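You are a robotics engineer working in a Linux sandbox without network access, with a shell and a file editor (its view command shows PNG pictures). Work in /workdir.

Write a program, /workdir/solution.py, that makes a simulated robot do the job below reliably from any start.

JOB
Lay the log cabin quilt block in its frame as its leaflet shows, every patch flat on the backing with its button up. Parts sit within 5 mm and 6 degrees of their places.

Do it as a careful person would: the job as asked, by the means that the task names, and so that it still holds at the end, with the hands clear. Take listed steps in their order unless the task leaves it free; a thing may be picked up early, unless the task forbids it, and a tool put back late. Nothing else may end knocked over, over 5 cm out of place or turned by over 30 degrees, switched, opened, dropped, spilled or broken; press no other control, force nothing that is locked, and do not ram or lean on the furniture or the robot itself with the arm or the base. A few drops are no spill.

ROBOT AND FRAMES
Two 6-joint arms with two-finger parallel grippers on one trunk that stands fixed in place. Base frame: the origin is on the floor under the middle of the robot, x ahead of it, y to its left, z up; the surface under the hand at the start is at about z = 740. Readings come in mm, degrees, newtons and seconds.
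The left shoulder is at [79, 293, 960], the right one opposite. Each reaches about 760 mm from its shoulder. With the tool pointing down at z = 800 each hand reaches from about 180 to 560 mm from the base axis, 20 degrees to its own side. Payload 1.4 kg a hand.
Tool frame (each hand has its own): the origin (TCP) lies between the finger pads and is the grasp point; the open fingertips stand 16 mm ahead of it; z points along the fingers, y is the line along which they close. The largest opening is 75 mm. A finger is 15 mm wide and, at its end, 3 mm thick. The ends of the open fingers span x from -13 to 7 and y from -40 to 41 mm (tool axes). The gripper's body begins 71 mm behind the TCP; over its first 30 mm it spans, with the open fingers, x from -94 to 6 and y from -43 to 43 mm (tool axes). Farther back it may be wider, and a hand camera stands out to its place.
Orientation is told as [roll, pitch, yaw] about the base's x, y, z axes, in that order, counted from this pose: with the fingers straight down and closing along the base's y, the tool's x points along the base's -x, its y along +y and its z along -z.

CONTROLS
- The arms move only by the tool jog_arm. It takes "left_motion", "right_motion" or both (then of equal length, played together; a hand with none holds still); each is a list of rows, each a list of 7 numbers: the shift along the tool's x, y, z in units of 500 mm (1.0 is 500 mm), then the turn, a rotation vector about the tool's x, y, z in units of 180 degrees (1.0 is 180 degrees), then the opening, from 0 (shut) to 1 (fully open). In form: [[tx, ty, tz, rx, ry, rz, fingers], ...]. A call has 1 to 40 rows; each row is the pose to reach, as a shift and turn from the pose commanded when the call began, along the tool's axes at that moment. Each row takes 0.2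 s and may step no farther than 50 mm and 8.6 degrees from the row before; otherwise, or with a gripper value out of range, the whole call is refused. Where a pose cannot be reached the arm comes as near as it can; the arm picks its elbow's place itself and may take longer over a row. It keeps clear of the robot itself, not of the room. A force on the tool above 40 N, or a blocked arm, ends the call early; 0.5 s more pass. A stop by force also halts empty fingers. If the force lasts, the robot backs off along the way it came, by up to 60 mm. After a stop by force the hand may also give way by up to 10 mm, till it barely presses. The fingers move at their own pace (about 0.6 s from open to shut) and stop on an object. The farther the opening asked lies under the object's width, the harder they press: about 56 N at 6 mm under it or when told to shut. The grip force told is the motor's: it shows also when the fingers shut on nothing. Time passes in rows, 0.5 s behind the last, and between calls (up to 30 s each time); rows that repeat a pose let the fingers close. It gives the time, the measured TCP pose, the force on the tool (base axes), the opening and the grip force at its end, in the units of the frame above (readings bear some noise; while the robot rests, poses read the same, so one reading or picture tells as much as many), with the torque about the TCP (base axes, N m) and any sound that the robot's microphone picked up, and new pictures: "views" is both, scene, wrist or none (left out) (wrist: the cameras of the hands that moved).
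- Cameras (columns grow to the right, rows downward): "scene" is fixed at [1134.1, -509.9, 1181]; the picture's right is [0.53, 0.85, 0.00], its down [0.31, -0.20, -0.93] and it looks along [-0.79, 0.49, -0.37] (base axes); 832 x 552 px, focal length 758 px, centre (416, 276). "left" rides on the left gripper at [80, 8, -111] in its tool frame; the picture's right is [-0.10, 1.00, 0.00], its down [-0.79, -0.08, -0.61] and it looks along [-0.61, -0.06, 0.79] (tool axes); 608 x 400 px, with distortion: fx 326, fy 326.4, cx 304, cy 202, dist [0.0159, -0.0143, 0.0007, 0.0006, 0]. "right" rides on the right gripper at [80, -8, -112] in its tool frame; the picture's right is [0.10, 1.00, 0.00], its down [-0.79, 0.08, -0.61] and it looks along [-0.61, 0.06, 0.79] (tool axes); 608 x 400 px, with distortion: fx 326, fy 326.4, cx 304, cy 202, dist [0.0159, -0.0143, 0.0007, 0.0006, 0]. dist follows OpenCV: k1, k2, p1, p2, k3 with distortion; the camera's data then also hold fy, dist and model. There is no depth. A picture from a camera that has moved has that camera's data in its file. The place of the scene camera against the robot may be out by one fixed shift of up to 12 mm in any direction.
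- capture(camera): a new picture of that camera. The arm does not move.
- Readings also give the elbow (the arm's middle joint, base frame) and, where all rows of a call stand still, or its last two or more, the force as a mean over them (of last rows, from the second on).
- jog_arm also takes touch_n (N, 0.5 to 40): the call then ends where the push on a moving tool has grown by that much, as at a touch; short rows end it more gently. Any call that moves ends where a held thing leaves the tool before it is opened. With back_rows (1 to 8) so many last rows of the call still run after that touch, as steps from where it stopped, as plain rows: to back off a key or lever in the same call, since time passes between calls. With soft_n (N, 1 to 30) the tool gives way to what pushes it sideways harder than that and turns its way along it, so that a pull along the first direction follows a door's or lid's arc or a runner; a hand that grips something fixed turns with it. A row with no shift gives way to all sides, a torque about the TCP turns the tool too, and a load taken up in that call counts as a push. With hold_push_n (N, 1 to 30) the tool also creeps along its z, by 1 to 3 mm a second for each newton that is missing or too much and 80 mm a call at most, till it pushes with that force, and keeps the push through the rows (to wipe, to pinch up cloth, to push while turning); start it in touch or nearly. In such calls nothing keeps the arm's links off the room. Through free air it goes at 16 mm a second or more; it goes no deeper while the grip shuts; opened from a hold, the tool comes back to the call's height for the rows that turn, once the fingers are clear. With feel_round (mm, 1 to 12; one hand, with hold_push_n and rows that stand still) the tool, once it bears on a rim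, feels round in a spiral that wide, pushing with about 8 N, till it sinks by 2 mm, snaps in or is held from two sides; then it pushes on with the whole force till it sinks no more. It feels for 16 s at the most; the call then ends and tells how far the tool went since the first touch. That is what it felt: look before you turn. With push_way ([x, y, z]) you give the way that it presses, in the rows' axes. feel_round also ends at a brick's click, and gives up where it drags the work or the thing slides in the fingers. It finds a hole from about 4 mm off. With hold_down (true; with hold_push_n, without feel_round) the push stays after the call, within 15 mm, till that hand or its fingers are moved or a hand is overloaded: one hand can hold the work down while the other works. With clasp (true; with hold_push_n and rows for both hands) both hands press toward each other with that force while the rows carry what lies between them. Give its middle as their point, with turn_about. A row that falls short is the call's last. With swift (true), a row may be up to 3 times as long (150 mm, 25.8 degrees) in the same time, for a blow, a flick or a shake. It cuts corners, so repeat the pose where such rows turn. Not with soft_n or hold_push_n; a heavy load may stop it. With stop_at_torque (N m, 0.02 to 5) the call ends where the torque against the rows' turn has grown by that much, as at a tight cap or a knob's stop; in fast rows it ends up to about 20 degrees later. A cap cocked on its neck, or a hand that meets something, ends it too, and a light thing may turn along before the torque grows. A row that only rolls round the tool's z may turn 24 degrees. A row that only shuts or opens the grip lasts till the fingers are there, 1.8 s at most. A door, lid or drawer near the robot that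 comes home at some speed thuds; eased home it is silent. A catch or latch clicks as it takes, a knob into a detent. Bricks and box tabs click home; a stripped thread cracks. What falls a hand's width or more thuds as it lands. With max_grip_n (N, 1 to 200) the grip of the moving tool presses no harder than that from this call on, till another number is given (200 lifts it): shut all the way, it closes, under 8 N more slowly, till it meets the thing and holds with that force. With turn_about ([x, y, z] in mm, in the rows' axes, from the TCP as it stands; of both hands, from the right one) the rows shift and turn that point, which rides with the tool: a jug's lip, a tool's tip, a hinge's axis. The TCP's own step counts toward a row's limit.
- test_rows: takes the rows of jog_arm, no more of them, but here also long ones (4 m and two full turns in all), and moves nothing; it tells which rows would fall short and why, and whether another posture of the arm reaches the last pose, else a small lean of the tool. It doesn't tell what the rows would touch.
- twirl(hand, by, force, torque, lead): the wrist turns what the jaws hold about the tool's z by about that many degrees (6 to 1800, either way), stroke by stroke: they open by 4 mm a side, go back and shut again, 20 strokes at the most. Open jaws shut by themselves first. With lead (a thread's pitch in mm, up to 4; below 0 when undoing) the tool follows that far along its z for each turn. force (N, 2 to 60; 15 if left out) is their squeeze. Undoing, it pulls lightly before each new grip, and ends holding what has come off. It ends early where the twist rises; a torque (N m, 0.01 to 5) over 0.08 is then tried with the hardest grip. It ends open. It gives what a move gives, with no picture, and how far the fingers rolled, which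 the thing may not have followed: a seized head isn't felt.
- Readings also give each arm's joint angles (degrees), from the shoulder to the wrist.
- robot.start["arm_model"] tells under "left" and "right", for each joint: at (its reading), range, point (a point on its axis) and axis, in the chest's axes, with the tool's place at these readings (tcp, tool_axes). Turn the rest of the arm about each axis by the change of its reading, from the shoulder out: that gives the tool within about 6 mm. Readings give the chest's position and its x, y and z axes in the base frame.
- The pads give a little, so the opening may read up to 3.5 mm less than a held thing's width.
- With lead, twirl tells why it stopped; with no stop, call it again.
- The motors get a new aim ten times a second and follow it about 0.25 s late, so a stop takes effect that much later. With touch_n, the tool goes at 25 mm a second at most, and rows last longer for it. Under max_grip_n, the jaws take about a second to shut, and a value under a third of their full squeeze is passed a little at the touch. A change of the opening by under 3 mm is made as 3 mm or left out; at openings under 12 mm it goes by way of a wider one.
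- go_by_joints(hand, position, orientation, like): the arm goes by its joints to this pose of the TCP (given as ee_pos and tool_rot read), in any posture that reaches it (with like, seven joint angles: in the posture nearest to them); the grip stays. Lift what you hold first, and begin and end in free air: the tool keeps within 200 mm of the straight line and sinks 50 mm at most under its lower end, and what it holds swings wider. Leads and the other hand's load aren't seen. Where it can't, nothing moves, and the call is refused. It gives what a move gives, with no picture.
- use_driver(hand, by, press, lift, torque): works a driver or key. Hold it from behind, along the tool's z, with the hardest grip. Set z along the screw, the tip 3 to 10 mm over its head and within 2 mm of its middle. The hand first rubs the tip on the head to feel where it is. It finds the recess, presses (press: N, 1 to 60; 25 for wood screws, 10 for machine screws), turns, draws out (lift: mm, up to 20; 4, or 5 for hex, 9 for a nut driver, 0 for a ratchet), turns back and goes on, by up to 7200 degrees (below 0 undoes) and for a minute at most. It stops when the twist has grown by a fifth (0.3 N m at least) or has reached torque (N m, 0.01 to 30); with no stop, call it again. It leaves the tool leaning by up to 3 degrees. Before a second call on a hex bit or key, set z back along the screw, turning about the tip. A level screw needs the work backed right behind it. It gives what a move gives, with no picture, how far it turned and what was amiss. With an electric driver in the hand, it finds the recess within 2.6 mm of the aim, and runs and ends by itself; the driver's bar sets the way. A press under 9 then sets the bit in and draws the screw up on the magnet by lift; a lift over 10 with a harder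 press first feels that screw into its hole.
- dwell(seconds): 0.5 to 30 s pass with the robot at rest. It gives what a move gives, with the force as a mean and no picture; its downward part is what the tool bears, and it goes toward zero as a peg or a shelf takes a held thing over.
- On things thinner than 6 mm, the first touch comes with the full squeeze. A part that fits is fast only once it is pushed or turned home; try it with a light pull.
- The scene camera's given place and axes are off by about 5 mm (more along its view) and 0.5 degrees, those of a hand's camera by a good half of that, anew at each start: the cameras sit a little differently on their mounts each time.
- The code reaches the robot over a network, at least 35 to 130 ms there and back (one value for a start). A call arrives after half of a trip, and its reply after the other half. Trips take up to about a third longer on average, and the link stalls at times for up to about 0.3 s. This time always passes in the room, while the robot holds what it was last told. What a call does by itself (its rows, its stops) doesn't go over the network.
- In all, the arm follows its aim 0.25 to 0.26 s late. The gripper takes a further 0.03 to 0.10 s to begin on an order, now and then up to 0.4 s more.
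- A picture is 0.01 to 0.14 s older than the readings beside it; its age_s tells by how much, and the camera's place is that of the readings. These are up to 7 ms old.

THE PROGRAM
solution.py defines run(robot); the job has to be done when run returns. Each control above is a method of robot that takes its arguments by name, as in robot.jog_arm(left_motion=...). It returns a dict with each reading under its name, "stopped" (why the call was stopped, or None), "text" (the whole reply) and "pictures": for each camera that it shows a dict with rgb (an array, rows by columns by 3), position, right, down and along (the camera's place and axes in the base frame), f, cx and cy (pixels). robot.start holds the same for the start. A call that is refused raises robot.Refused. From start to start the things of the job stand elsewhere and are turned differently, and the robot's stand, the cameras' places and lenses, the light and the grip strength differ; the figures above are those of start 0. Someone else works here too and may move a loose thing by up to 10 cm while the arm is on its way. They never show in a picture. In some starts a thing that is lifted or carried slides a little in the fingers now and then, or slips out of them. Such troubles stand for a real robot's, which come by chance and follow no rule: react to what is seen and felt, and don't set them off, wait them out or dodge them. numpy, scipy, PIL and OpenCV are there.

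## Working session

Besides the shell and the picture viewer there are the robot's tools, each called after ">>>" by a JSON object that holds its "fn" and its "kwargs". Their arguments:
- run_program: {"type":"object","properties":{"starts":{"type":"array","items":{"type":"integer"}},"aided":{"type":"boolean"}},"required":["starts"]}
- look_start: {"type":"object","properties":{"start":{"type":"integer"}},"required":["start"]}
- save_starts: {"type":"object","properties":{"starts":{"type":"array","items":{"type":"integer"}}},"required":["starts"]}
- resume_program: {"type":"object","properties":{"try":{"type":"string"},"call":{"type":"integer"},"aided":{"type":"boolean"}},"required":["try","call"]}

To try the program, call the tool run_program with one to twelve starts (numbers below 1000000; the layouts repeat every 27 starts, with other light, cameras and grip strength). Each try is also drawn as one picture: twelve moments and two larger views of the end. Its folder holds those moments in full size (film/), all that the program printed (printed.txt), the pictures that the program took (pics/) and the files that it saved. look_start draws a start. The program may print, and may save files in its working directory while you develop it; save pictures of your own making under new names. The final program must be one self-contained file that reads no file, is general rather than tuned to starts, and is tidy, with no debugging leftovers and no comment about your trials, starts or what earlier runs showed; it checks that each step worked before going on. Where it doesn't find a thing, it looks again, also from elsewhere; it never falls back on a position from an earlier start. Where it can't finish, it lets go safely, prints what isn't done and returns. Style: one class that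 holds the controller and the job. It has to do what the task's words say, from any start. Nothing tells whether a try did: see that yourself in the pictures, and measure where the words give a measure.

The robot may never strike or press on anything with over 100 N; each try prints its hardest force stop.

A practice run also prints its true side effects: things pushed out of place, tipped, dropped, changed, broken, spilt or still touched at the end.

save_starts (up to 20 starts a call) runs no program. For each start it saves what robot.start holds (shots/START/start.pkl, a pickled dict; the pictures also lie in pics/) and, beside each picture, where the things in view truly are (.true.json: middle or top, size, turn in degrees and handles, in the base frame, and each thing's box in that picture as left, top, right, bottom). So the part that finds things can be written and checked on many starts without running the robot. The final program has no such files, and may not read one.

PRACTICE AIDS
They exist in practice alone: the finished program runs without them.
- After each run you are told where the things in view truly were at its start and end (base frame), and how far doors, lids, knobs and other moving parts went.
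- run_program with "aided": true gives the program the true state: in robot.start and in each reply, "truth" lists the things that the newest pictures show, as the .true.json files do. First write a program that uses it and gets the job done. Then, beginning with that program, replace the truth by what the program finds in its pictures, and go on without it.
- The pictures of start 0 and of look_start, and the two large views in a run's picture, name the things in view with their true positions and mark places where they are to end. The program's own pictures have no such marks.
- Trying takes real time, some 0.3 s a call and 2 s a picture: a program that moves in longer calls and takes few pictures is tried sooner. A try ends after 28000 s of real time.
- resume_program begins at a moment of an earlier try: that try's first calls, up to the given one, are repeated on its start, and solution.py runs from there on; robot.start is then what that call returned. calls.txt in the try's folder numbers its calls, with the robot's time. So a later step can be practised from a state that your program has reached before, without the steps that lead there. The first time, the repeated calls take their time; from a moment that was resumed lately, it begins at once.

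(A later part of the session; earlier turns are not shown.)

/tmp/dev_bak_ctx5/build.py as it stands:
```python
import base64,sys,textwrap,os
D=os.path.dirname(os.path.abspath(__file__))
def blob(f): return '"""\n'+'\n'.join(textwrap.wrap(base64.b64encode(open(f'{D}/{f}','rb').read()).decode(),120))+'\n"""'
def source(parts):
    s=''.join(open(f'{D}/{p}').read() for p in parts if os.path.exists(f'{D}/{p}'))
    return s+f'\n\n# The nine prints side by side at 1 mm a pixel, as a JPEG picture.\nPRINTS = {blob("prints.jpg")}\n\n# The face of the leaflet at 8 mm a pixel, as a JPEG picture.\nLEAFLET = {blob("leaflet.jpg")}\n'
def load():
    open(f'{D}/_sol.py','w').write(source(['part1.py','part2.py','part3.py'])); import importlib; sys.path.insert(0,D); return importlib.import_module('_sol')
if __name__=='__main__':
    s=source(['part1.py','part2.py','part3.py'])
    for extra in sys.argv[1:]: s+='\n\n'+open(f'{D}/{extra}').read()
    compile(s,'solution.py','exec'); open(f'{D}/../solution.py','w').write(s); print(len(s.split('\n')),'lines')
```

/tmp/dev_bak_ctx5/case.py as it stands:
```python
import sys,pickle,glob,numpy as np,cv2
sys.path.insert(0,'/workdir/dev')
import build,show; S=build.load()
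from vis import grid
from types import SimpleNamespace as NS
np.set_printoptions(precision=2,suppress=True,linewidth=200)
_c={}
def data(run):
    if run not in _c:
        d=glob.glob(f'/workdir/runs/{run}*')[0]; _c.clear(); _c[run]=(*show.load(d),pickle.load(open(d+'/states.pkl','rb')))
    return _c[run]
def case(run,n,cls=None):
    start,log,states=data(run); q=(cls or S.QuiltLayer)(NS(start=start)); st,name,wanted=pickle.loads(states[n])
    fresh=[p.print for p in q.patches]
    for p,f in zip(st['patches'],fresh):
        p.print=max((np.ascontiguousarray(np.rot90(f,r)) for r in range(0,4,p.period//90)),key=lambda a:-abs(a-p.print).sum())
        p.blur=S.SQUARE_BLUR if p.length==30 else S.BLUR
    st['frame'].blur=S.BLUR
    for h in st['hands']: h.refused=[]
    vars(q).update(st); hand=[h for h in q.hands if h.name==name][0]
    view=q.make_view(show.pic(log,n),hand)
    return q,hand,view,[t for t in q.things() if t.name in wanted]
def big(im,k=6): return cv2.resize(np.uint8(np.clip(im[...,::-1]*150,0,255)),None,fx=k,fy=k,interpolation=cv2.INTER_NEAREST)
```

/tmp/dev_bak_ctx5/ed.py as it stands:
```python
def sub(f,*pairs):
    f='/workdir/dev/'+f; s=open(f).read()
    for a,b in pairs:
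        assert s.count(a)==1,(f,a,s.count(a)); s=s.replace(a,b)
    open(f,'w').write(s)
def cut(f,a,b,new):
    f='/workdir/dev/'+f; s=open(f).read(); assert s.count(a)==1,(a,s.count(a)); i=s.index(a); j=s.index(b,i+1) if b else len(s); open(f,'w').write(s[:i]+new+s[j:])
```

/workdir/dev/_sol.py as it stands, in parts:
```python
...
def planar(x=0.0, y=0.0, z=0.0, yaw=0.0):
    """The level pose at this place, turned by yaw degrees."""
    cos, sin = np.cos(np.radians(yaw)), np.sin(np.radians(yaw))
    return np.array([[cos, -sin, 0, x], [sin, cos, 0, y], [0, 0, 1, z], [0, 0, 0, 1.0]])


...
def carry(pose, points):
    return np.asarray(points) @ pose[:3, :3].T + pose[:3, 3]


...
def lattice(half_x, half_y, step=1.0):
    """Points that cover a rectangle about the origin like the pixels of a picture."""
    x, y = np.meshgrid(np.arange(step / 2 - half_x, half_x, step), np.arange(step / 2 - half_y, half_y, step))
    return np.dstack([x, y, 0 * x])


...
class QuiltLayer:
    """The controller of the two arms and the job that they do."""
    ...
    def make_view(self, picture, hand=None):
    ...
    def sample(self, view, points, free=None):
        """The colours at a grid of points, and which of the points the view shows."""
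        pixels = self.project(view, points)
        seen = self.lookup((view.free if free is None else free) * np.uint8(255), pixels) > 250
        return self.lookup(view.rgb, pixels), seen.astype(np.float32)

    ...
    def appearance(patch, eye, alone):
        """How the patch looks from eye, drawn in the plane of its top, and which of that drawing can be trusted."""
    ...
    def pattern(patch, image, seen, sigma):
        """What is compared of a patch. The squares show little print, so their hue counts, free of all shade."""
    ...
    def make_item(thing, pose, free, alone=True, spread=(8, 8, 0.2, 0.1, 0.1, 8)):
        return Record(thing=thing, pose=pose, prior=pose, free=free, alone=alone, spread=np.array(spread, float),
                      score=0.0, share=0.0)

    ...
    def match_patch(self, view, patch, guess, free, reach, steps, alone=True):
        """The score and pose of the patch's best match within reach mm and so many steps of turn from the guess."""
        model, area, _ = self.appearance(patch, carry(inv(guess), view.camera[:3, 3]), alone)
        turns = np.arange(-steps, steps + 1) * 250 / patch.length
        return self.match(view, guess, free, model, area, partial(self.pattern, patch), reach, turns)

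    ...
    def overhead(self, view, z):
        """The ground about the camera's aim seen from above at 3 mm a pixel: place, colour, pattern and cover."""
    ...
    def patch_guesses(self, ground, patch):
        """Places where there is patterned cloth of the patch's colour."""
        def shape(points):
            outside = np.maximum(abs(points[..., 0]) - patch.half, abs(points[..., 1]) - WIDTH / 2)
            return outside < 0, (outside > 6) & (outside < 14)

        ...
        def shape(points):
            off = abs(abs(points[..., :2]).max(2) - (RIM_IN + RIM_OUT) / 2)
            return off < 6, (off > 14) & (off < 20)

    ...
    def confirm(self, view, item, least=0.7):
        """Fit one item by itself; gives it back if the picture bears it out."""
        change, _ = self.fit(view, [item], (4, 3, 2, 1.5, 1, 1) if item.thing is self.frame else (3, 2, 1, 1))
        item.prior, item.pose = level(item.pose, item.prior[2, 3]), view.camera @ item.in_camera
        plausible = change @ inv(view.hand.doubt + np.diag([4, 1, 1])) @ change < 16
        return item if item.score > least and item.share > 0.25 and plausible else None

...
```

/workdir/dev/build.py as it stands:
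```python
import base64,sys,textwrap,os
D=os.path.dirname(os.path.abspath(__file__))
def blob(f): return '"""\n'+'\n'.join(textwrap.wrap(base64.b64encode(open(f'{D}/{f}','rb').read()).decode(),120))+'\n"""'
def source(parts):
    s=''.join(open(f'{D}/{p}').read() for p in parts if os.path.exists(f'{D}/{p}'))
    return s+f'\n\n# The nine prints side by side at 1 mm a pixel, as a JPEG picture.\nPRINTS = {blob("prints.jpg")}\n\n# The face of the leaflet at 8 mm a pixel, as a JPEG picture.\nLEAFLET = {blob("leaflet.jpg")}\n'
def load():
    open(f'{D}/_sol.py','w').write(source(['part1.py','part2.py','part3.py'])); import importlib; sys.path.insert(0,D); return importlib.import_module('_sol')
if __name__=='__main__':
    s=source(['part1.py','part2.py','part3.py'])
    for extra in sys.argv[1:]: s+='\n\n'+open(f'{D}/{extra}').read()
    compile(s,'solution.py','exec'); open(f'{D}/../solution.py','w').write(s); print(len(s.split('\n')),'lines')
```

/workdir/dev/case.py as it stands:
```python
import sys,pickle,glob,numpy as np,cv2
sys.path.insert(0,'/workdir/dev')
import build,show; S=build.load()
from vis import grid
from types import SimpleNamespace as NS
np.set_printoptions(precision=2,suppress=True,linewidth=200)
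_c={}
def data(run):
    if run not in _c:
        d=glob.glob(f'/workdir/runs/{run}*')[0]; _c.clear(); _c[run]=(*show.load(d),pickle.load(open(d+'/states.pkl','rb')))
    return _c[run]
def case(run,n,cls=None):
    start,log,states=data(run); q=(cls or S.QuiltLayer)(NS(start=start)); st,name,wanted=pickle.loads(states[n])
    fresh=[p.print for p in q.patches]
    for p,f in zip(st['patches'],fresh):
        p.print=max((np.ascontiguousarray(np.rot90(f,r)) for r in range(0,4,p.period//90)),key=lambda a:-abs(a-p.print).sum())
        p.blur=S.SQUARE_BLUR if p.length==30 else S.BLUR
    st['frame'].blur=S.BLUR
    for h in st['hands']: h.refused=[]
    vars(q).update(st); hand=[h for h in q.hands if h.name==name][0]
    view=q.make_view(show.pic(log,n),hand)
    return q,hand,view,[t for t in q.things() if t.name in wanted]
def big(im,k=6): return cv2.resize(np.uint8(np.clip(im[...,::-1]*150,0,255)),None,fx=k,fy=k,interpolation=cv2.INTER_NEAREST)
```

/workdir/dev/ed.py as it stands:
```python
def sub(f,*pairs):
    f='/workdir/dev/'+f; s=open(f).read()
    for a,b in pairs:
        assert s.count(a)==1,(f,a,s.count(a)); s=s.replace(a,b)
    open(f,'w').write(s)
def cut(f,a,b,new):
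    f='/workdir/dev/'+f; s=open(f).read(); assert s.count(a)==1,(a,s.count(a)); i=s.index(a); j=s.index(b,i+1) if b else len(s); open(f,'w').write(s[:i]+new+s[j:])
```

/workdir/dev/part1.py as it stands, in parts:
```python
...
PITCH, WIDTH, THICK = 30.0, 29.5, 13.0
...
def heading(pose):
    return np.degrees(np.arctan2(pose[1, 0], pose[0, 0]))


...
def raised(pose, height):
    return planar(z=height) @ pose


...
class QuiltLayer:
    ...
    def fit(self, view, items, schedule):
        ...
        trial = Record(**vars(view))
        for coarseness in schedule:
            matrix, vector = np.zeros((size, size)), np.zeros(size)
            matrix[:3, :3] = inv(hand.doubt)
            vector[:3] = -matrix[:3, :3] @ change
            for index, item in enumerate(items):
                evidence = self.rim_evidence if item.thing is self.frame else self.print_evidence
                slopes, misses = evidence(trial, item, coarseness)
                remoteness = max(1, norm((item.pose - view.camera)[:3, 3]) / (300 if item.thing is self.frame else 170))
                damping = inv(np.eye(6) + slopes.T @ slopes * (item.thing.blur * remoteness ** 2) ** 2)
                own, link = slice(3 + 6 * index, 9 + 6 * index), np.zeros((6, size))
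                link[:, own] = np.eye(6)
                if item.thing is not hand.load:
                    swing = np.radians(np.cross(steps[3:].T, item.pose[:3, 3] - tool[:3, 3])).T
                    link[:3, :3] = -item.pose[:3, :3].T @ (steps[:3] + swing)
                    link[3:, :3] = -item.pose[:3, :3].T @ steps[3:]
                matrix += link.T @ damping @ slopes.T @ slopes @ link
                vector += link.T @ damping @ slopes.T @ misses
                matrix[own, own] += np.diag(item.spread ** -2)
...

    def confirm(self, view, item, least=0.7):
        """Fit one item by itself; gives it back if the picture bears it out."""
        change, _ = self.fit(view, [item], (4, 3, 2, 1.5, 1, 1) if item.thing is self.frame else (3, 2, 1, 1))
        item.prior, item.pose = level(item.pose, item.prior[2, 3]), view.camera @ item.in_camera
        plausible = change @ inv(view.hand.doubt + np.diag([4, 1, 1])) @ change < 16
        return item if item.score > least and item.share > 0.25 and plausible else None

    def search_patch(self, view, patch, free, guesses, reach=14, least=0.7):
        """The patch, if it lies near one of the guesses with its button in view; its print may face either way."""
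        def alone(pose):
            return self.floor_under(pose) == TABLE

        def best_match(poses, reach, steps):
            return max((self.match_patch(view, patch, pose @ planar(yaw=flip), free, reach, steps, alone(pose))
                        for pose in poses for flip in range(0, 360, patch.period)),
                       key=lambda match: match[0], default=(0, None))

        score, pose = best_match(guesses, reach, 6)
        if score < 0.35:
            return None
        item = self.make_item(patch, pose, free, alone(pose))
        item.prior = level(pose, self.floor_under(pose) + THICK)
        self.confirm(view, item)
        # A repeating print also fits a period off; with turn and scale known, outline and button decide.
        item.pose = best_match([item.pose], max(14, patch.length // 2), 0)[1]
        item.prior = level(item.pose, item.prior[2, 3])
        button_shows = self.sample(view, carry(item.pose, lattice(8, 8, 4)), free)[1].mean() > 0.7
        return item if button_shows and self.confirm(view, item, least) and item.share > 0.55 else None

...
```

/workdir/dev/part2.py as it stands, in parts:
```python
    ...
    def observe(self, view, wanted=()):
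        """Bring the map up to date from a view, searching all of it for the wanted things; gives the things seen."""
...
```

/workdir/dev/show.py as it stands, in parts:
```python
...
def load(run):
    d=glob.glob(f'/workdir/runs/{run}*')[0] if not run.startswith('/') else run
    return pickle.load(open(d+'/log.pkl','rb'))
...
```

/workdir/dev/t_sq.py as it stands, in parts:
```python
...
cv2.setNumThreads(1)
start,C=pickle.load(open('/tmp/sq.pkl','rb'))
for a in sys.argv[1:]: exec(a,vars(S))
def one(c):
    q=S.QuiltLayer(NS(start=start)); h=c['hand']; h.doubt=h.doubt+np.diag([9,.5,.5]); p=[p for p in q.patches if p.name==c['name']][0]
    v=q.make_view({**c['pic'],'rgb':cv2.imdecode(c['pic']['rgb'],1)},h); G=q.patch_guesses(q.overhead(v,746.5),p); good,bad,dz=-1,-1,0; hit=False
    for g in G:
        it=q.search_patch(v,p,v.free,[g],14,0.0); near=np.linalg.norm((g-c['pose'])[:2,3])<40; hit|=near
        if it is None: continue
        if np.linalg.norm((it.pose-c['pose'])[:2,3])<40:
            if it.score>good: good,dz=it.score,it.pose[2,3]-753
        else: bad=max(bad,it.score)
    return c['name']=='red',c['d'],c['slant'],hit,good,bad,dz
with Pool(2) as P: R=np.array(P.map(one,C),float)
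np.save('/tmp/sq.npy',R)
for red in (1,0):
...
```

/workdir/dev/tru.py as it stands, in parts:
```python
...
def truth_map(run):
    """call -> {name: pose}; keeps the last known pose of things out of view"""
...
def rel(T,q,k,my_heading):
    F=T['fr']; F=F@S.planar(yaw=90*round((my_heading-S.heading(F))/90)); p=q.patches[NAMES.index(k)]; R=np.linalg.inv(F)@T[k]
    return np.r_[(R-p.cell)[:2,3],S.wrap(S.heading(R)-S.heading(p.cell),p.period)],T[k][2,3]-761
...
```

```bash
cd /workdir/dev && cat > t_sqv.py <<'EOF'
# show sampled image / model / patterns for failing cases
from case import *
start,C=pickle.load(open('/tmp/sq.pkl','rb')); R=np.load('/tmp/sq.npy')
sel=eval(sys.argv[1]); idx=np.flatnonzero(sel)[:int(sys.argv[2])]; rows=[]
for i in idx:
    c=C[i]; q=S.QuiltLayer(NS(start=start)); h=c['hand']; h.doubt=h.doubt+np.diag([9,.5,.5]); p=[p for p in q.patches if p.name==c['name']][0]
    v=q.make_view({**c['pic'],'rgb':cv2.imdecode(c['pic']['rgb'],1)},h); G=q.patch_guesses(q.overhead(v,746.5),p)
    g=min(G,key=lambda g:np.linalg.norm((g-c['pose'])[:2,3]))
    sc,pose=max((q.match_patch(v,p,g@S.planar(yaw=f),v.free,14,6) for f in range(0,360,90)),key=lambda m:m[0])
    it=q.make_item(p,pose,v.free); q.confirm(v,it); pose=it.pose
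    eye=S.carry(np.linalg.inv(pose),v.camera[:3,3]); model,area,plain=q.appearance(p,eye,True)
    im,seen=q.sample(v,S.carry(pose,S.lattice(area.shape[1]/2,area.shape[0]/2))); seen=seen*area*plain
    a,b=q.pattern(p,im,seen,.7),q.pattern(p,model,seen,np.hypot(.7,.9*np.linalg.norm(eye)/326))
    rows.append(np.vstack([big(x,3) for x in (im,model,a*2+.7,b*2+.7)])); print(i,c['run'],c['n'],round(c['d']),round(c['slant'],1),round(sc,2),round(it.score,2),R[i,4].round(2))
cv2.imwrite('t.png',np.hstack(rows))
EOF
python t_sq.py && python t_sqv.py '(R[:,0]==1)&(R[:,1]>290)&(R[:,4]<0.6)' 8
```

```text
red near 41 guess 41 >.7: 31 >.6: 33 pct [0.55 0.88] dz -0.8 0.9 bad [-1. -1.]
red far 28 guess 28 >.7: 2 >.6: 4 pct [0.18 0.49] dz -0.3 0.4 bad [-1. -1.]
red slant 25 guess 25 >.7: 3 >.6: 3 pct [0.05 0.36] dz -0.1 0.6 bad [-1. -1.]
yel near 40 guess 40 >.7: 33 >.6: 36 pct [0.64 0.91] dz -0.3 0.8 bad [0.39 0.62]
yel far 32 guess 32 >.7: 17 >.6: 21 pct [0.19 0.72] dz -0.3 0.3 bad [0.24 0.5 ]
yel slant 15 guess 15 >.7: 8 >.6: 9 pct [0.31 0.78] dz -0.2 0.4 bad [-1. -1.]
1 019_start0 9 387 1.1 0.7 -0.25 -1.0
2 019_start0 13 330 0.8 0.65 -0.18 0.24
9 019_start5 20 330 0.8 0.82 0.16 0.25
11 019_start5 7 321 0.7 0.74 -0.71 -1.0
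14 019_start6 5 309 0.7 0.67 -0.3 -1.0
22 019_start7 5 326 0.7 0.78 -0.56 -1.0
34 020_start0 18 318 0.7 0.73 0.14 0.16
35 020_start0 15 330 0.8 0.65 0.13 -1.0
```

View /workdir/dev/t.png

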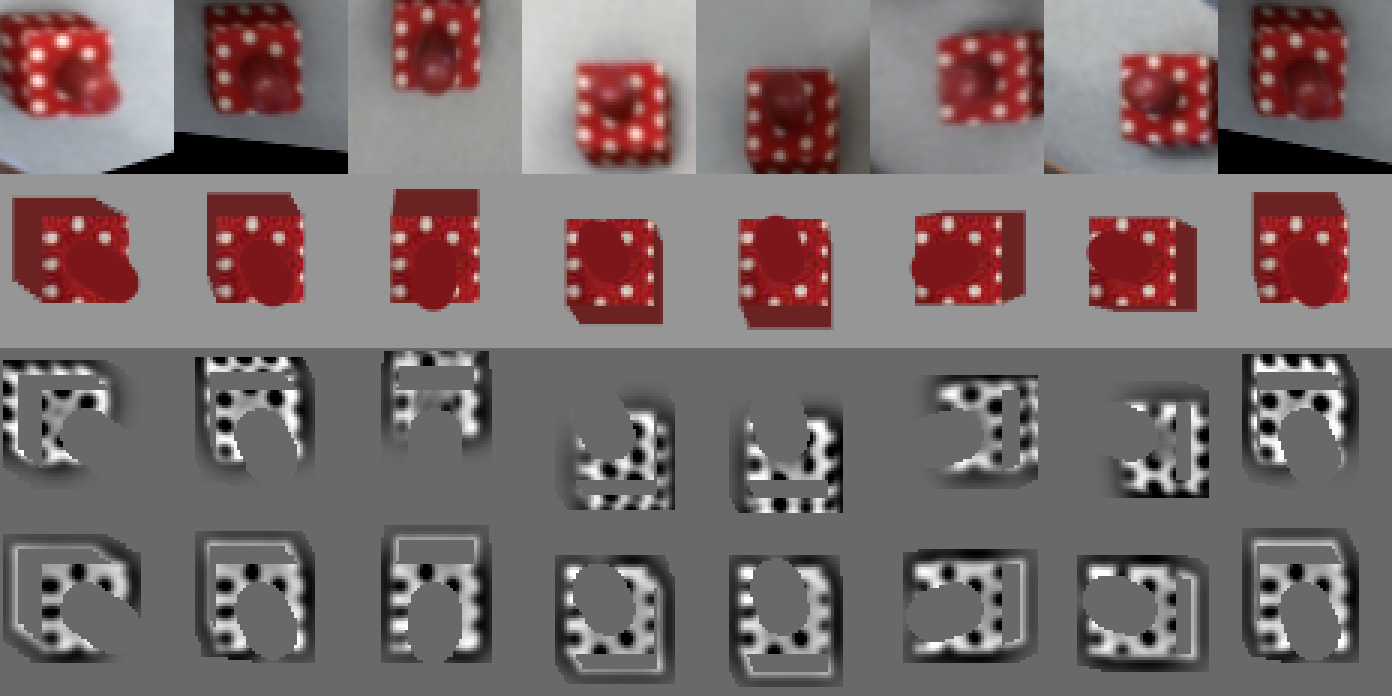

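```bash
cd /workdir/dev && python - <<'EOF'
from ed import *
sub('part1.py',('''                remoteness = max(1, norm((item.pose - view.camera)[:3, 3]) / (300 if item.thing is self.frame else 170))
                damping = inv(np.eye(6) + slopes.T @ slopes * (item.thing.blur * remoteness ** 2) ** 2)
''','''                eye = carry(inv(item.pose), view.camera[:3, 3])
                vague = np.diag(item.thing.blur) * max(1, norm(eye) / (300 if item.thing is self.frame else 170)) ** 2
                vague[:3, 2] = vague[2, 2] * eye / norm(eye)
                damping = inv(np.eye(6) + slopes.T @ slopes @ vague @ vague.T)
'''))
EOF
python t_sq.py && python t_sqv.py '(R[:,4]<0.68)' 12
```

```text
red near 41 guess 41 >.7: 41 >.6: 41 pct [0.92 0.95] dz -0.8 0.8 bad [-1. -1.]
red far 28 guess 28 >.7: 27 >.6: 27 pct [0.91 0.93] dz -0.9 0.4 bad [-1. -1.]
red slant 25 guess 25 >.7: 24 >.6: 24 pct [0.83 0.89] dz -0.9 0.6 bad [-1. -1.]
yel near 40 guess 40 >.7: 40 >.6: 40 pct [0.94 0.97] dz -0.3 0.9 bad [0.39 0.53]
yel far 32 guess 32 >.7: 32 >.6: 32 pct [0.91 0.95] dz -0.6 0.6 bad [0.21 0.52]
yel slant 15 guess 15 >.7: 15 >.6: 15 pct [0.91 0.93] dz -1.0 0.9 bad [-1.    0.55]
75 020_start14 123 329 1.0 0.53 0.39 0.48
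92 020_start16 54 364 2.6 0.59 0.43 0.44
```

View /workdir/dev/t.png

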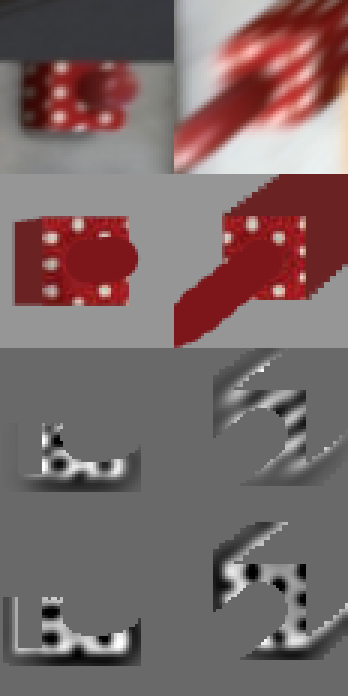

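```bash
cd /workdir/dev && cat t_dbg.py t_held.py t_block.py replay.py | head -120; python t_dbg.py 020_start11 red 83 89 93
```

```text
from case import *
class Q(S.QuiltLayer):
    def match_patch(s,view,patch,guess,free,reach,steps,alone=True):
        r=super().match_patch(view,patch,guess,free,reach,steps,alone)
        if patch.name==who: print('match',reach,steps,round(r[0],2),S.untwist(np.linalg.inv(guess)@r[1]))
        return r
    def confirm(s,view,item):
        p=item.pose; r=super().confirm(view,item)
        if item.thing.name==who: print('confirm',bool(r),round(item.score,2),round(item.share,2),S.untwist(np.linalg.inv(p)@item.pose))
        return r
who=sys.argv[2]
for n in map(int,sys.argv[3:]):
    q,h,v,w=case(sys.argv[1],n,Q); print(n,[t.name for t in q.observe(v,w)],h.error)
from case import *
class Q(S.QuiltLayer):
    def fit(s,view,items,schedule):
        r=super().fit(view,items,schedule); it=items[0]
        if it.thing is view.hand.load: print('   fit',round(it.score,2),round(it.share,2),S.untwist(np.linalg.inv(s.g0)@view.hand.mount@it.in_camera))
        return r
ims=[]
for a in sys.argv[1:]:
    run,n=a.split(':'); q,h,v,w=case(run,int(n),Q); q.g0=h.grip; q.develop(v); print(a); print('  ',q.track_load(v)); p=h.load; pose=v.camera@np.linalg.inv(h.mount)@h.grip
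    m,ar,pl=q.appearance(p,S.carry(np.linalg.inv(pose),v.camera[:3,3]),True); im,seen=q.sample(v,S.carry(pose,S.lattice(ar.shape[1]/2,ar.shape[0]/2)))
    ims.append(np.hstack([big(x,3) for x in(im*seen[...,None],m,q.pattern(p,im,seen*ar*pl,1)+.5,q.pattern(p,m,seen*ar*pl,1.3)+.5)])[:,:1200])
w=max(i.shape[1] for i in ims); cv2.imwrite('t.png',np.vstack([np.pad(i,((0,0),(0,w-i.shape[1]),(0,0))) for i in ims]))
from tru import *
np.set_printoptions(precision=1,suppress=True,linewidth=200)
import time
run=sys.argv[1]; TM=truth_map(run); start,log,states=data(run); lo,hi=map(int,sys.argv[2:4])
for n in sorted(states):
    if not lo<=n<=hi: continue
    q,h,v,w=case(run,n)
    if q.frame.pose is None or not any(t is q.frame for t in w): continue
    sc=[]; om=q.match_block
    def spy(*a):
        r=om(*a); sc.append(round(float(r[0]),2)); return r
    q.match_block=spy; t=time.time(); seen=q.observe(v,w); T=TM[n]; out=''
    for p in seen:
        if p is q.frame: continue
        pose=v.camera@np.linalg.inv(h.mount)@h.grip if p is h.load else p.pose
        if p is h.load or (not h.load and p.in_frame is not None):
            R=np.linalg.inv(q.frame.pose)@pose; tv,z=rel(T,q,p.name[:2],S.heading(q.frame.pose))
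            out+=f' {p.name[:2]}{np.r_[(R-p.cell)[:2,3]-tv[:2],R[2,3]-13-z] if p is h.load else (R-p.cell)[:2,3]-tv[:2]}'
    print(n,h.name[0],sc,'FR' if any(t is q.frame for t in seen) else '--',len(seen),out.replace('[ ','[').replace('  ',' ')[:130],f'{time.time()-t:.1f}s')
# replay logged replies to the present program (valid while it makes the same calls)
from case import *
class Stop(Exception): pass
class Fake:
    class Refused(Exception): pass
    def __init__(s,run,hi): s.start,s.log,_=data(run); s.n=0; s.hi=hi
    def jog_arm(s,**k):
        if s.n>=s.hi: raise Stop
        r=dict(s.log[s.n][2]); s.n+=1; r.setdefault('text','')
        r['pictures']={c:{**p,'rgb':cv2.imdecode(p['rgb'],1)} for c,p in r['pictures'].items()}
        return r
def mapimg(q,extra=()):
    im=np.dstack([q.bare*100+q.open_table()*100]*3).astype(np.uint8); k=3; im=cv2.resize(im,None,fx=k,fy=k,interpolation=cv2.INTER_NEAREST)
    px=lambda P:np.int32((P-S.MAP_CORNER)/S.MAP_CELL*k)
    for t in q.things():
        if t.pose is not None: cv2.polylines(im,[px(q.footprint(t))],True,(0,200,255),1); cv2.putText(im,t.name[:2],tuple(px(t.pose[:2,3]).tolist()),0,.4,(0,0,255),1)
    if q.leaflet is not None: cv2.polylines(im,[px(S.carry(q.leaflet@S.planar(y=S.LEAFLET_DEPTH/2),S.corners(S.LEAFLET_HALF,S.LEAFLET_DEPTH/2))[:,:2])],True,(255,0,0),1)
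    for P in extra: cv2.polylines(im,[cv2.convexHull(px(P))],True,(0,255,0),1)
    return im[100:-100]
if __name__=='__main__':
    ims=[]
    for run in sys.argv[1:]:
        q=S.QuiltLayer(Fake(run,22)); q.survey(); pickle.dump({k:v for k,v in vars(q).items() if k!='robot'},open(f'/tmp/sv_{run}.pkl','wb'))
        ims.append(mapimg(q,[q.corridor(q.plan_place(),22)]))
    grid(ims,min(3,len(ims)),'/workdir/dev/t.png')
match 30 6 0.69 [-1.67  9.67  0.    0.    0.    0.  ]
match 30 6 0.46 [12.67  4.    0.    0.    0.    0.  ]
match 30 6 0.44 [-0.33 -7.67  0.    0.    0.    0.  ]
match 30 6 0.36 [ 10.16  13.31   0.     0.     0.   -50.  ]
confirm True 0.85 0.93 [ 2.81 -3.4   2.55  0.22  0.17  3.03]
match 15 0 0.8 [ 0.  0.  0.  0.  0. -0.]
match 15 0 0.48 [ 3.33  2.33  0.   -0.    0.   -0.  ]
match 15 0 0.52 [-1.67  1.67  0.   -0.   -0.   -0.  ]
match 15 0 0.34 [-2.33 -0.33  0.   -0.    0.   -0.  ]Traceback (most recent call last):
  File "/workdir/dev/t_dbg.py", line 13, in <module>
    q,h,v,w=case(sys.argv[1],n,Q); print(n,[t.name for t in q.observe(v,w)],h.error)
                                                            ~~~~~~~~~^^^^^
  File "/workdir/dev/_sol.py", line 718, in observe
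    item = item or self.search_patch(view, patch, free, [raised(patch.pose, height)], max(int(reach), 12),
                   ~~~~~~~~~~~~~~~~~^^^^^^^^^^^^^^^^^^^^^^^^^^^^^^^^^^^^^^^^^^^^^^^^^^^^^^^^^^^^^^^^^^^^^^
                                     0.55 if sought and patch.length == PITCH else 0.7)
                                     ^^^^^^^^^^^^^^^^^^^^^^^^^^^^^^^^^^^^^^^^^^^^^^^^^^
  File "/workdir/dev/_sol.py", line 586, in search_patch
    return item if button_shows and self.confirm(view, item, least) and item.share > 0.55 else None
                                    ~~~~~~~~~~~~^^^^^^^^^^^^^^^^^^^
TypeError: Q.confirm() takes 3 positional arguments but 4 were given
```

```bash
cd /workdir/dev && python - <<'EOF'
from ed import *
sub('part1.py',('def confirm(self, view, item, least=0.7):','def confirm(self, view, item):'),('item.score > least and','item.score > 0.68 and'),
 ('guesses, reach=14, least=0.7):','guesses, reach=14):'),('self.confirm(view, item, least) and','self.confirm(view, item) and'))
sub('part2.py',('''                    item = item or self.search_patch(view, patch, free, [raised(patch.pose, height)], max(int(reach), 12),
                                                     0.55 if sought and patch.length == PITCH else 0.7)
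''','''                    guess = raised(patch.pose, height)
                    item = item or self.search_patch(view, patch, free, [guess], max(int(reach), 12))
'''))
EOF
sed -i 's/\[g\],14,0.0)/[g],14)/' t_sq.py
python t_dbg.py 020_start11 red 83 89 93 | grep -v ^match; cat > t_acc.py <<'EOF'
# accuracy of held patch / laid patches relative to the frame over whole runs
from tru import *
from multiprocessing import Pool
cv2.setNumThreads(1)
for a in sys.argv[1:]:
    if '=' in a: exec(a,vars(S))
def one(run):
    TM=truth_map(run); start,log,states=data(run); H,Lq,miss=[],[],0
    for n in sorted(states)[::2]:
        q,h,v,w=case(run,n)
        if q.frame.pose is None or not any(t is q.frame for t in w) or len(w)>1 or n not in TM: continue
        seen=q.observe(v,w); T=TM[n]; miss+=not any(t is q.frame for t in seen)
        for p in seen:
            if p is q.frame: continue
            pose=v.camera@np.linalg.inv(h.mount)@h.grip if p is h.load else p.pose
            if p is h.load or (not h.load and p.in_frame is not None):
                R=np.linalg.inv(q.frame.pose)@pose; tv,z=rel(T,q,p.name[:2],S.heading(q.frame.pose))
                (H if p is h.load else Lq).append([p.length,*((R-p.cell)[:2,3]-tv[:2]),R[2,3]-13-z])
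    return H,Lq,miss
runs=[a for a in sys.argv[1:] if '=' not in a]
with Pool(2) as P: R=P.map(one,runs)
for k,lab in ((0,'held'),(1,'laid')):
    A=np.array(sum((r[k] for r in R),[]))
    for m,l in ((A[:,0]==30,'sq'),(A[:,0]>30,'strip')):
        e=np.linalg.norm(A[m,1:3],axis=1); print(lab,l,m.sum(),'xy pct50/90/100',np.percentile(e,[50,90,100]),'z',A[m,3].mean().round(2),A[m,3].std().round(2))
print('frame misses',[r[2] for r in R])
EOF
time python t_acc.py 020_start0 020_start12 020_start13 020_start14 020_start16 020_start17
```

```text
confirm True 0.85 0.93 [ 2.81 -3.4   2.55  0.22  0.17  3.03]
confirm True 0.88 0.93 [ 0.43 -0.51  0.38  0.06  0.05  0.13]
83 ['red'] [-0.47  0.8  -1.73]
confirm True 0.89 0.86 [ 3.29 -4.86  3.93  0.15  0.03  0.55]
confirm True 0.91 0.86 [ 0.69 -0.82  0.4   0.09  0.05 -0.05]
89 ['red'] [-1.94  1.06 -1.82]
confirm True 0.83 0.96 [ 8.47 -8.61  6.37 -0.11  0.28  2.64]
confirm True 0.86 0.95 [ 0.83 -0.9   0.68  0.24  0.19 -0.72]
93 ['red'] [-1.1   0.68 -2.18]
held sq 20 xy pct50/90/100 [1.06 1.53 2.15] z 2.65 0.35
held strip 66 xy pct50/90/100 [1.18 3.6  5.73] z 0.76 1.02
laid sq 57 xy pct50/90/100 [0.64 1.08 1.6 ] z 0.0 0.0
laid strip 99 xy pct50/90/100 [0.77 1.32 1.93] z 0.0 0.0
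frame misses [0, 0, 0, 0, 0, 0]
real	0m31.211s
user	0m56.842s
sys	0m0.733s
```

```bash
cd /workdir/dev && sed -i 's/R\[2,3\]-13-z\])$/R[2,3]-13-z,z])/; s/(A\[:,0\]>30,.strip.)):/(A[:,0]>30,"strip"),((A[:,0]>30)\&(A[:,4]<26)\&(A[:,4]>5),"strip mid"),((A[:,0]>30)\&(A[:,4]<5),"strip low")):/; s/        e=np.linalg.norm/        if not m.any(): continue\n        e=np.linalg.norm/' t_acc.py && R="020_start0 020_start12 020_start13 020_start14 020_start16 020_start17 020_start15 020_start18 020_start10 019_start5"; python t_acc.py $R; cp part1.py /tmp/p1; sed -i 's/^                vague\[:3, 2\] = .*$/                pass/' part1.py;  python t_acc.py $R; cp /tmp/p1 part1.py
```

```text
held sq 32 xy pct50/90/100 [0.84 1.41 2.15] z 2.42 0.62
held strip 112 xy pct50/90/100 [1.23 3.79 8.67] z 0.82 1.0
held strip mid 39 xy pct50/90/100 [1.13 2.67 5.31] z 0.77 0.95
held strip low 36 xy pct50/90/100 [1.83 5.01 8.67] z 0.57 0.95
laid sq 99 xy pct50/90/100 [0.7  1.4  2.18] z 0.0 0.0
laid strip 148 xy pct50/90/100 [0.83 1.57 5.  ] z 0.0 0.0
laid strip low 148 xy pct50/90/100 [0.83 1.57 5.  ] z 0.0 0.0
frame misses [0, 0, 0, 0, 0, 0, 0, 0, 0, 0]
held sq 32 xy pct50/90/100 [1.12 2.31 3.25] z 1.4 1.61
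held strip 112 xy pct50/90/100 [1.23 3.82 8.67] z 0.82 1.0
held strip mid 39 xy pct50/90/100 [1.15 2.69 5.31] z 0.78 0.94
held strip low 36 xy pct50/90/100 [1.9  4.96 8.67] z 0.58 0.97
laid sq 91 xy pct50/90/100 [1.23 2.89 4.19] z 0.0 0.0
laid strip 147 xy pct50/90/100 [0.87 1.59 4.61] z 0.0 0.0
laid strip low 147 xy pct50/90/100 [0.87 1.59 4.61] z 0.0 0.0
frame misses [0, 0, 0, 0, 0, 0, 0, 0, 0, 0]
```

```bash
cd /workdir && python dev/build.py debug.py
```

```text
1600 lines
```

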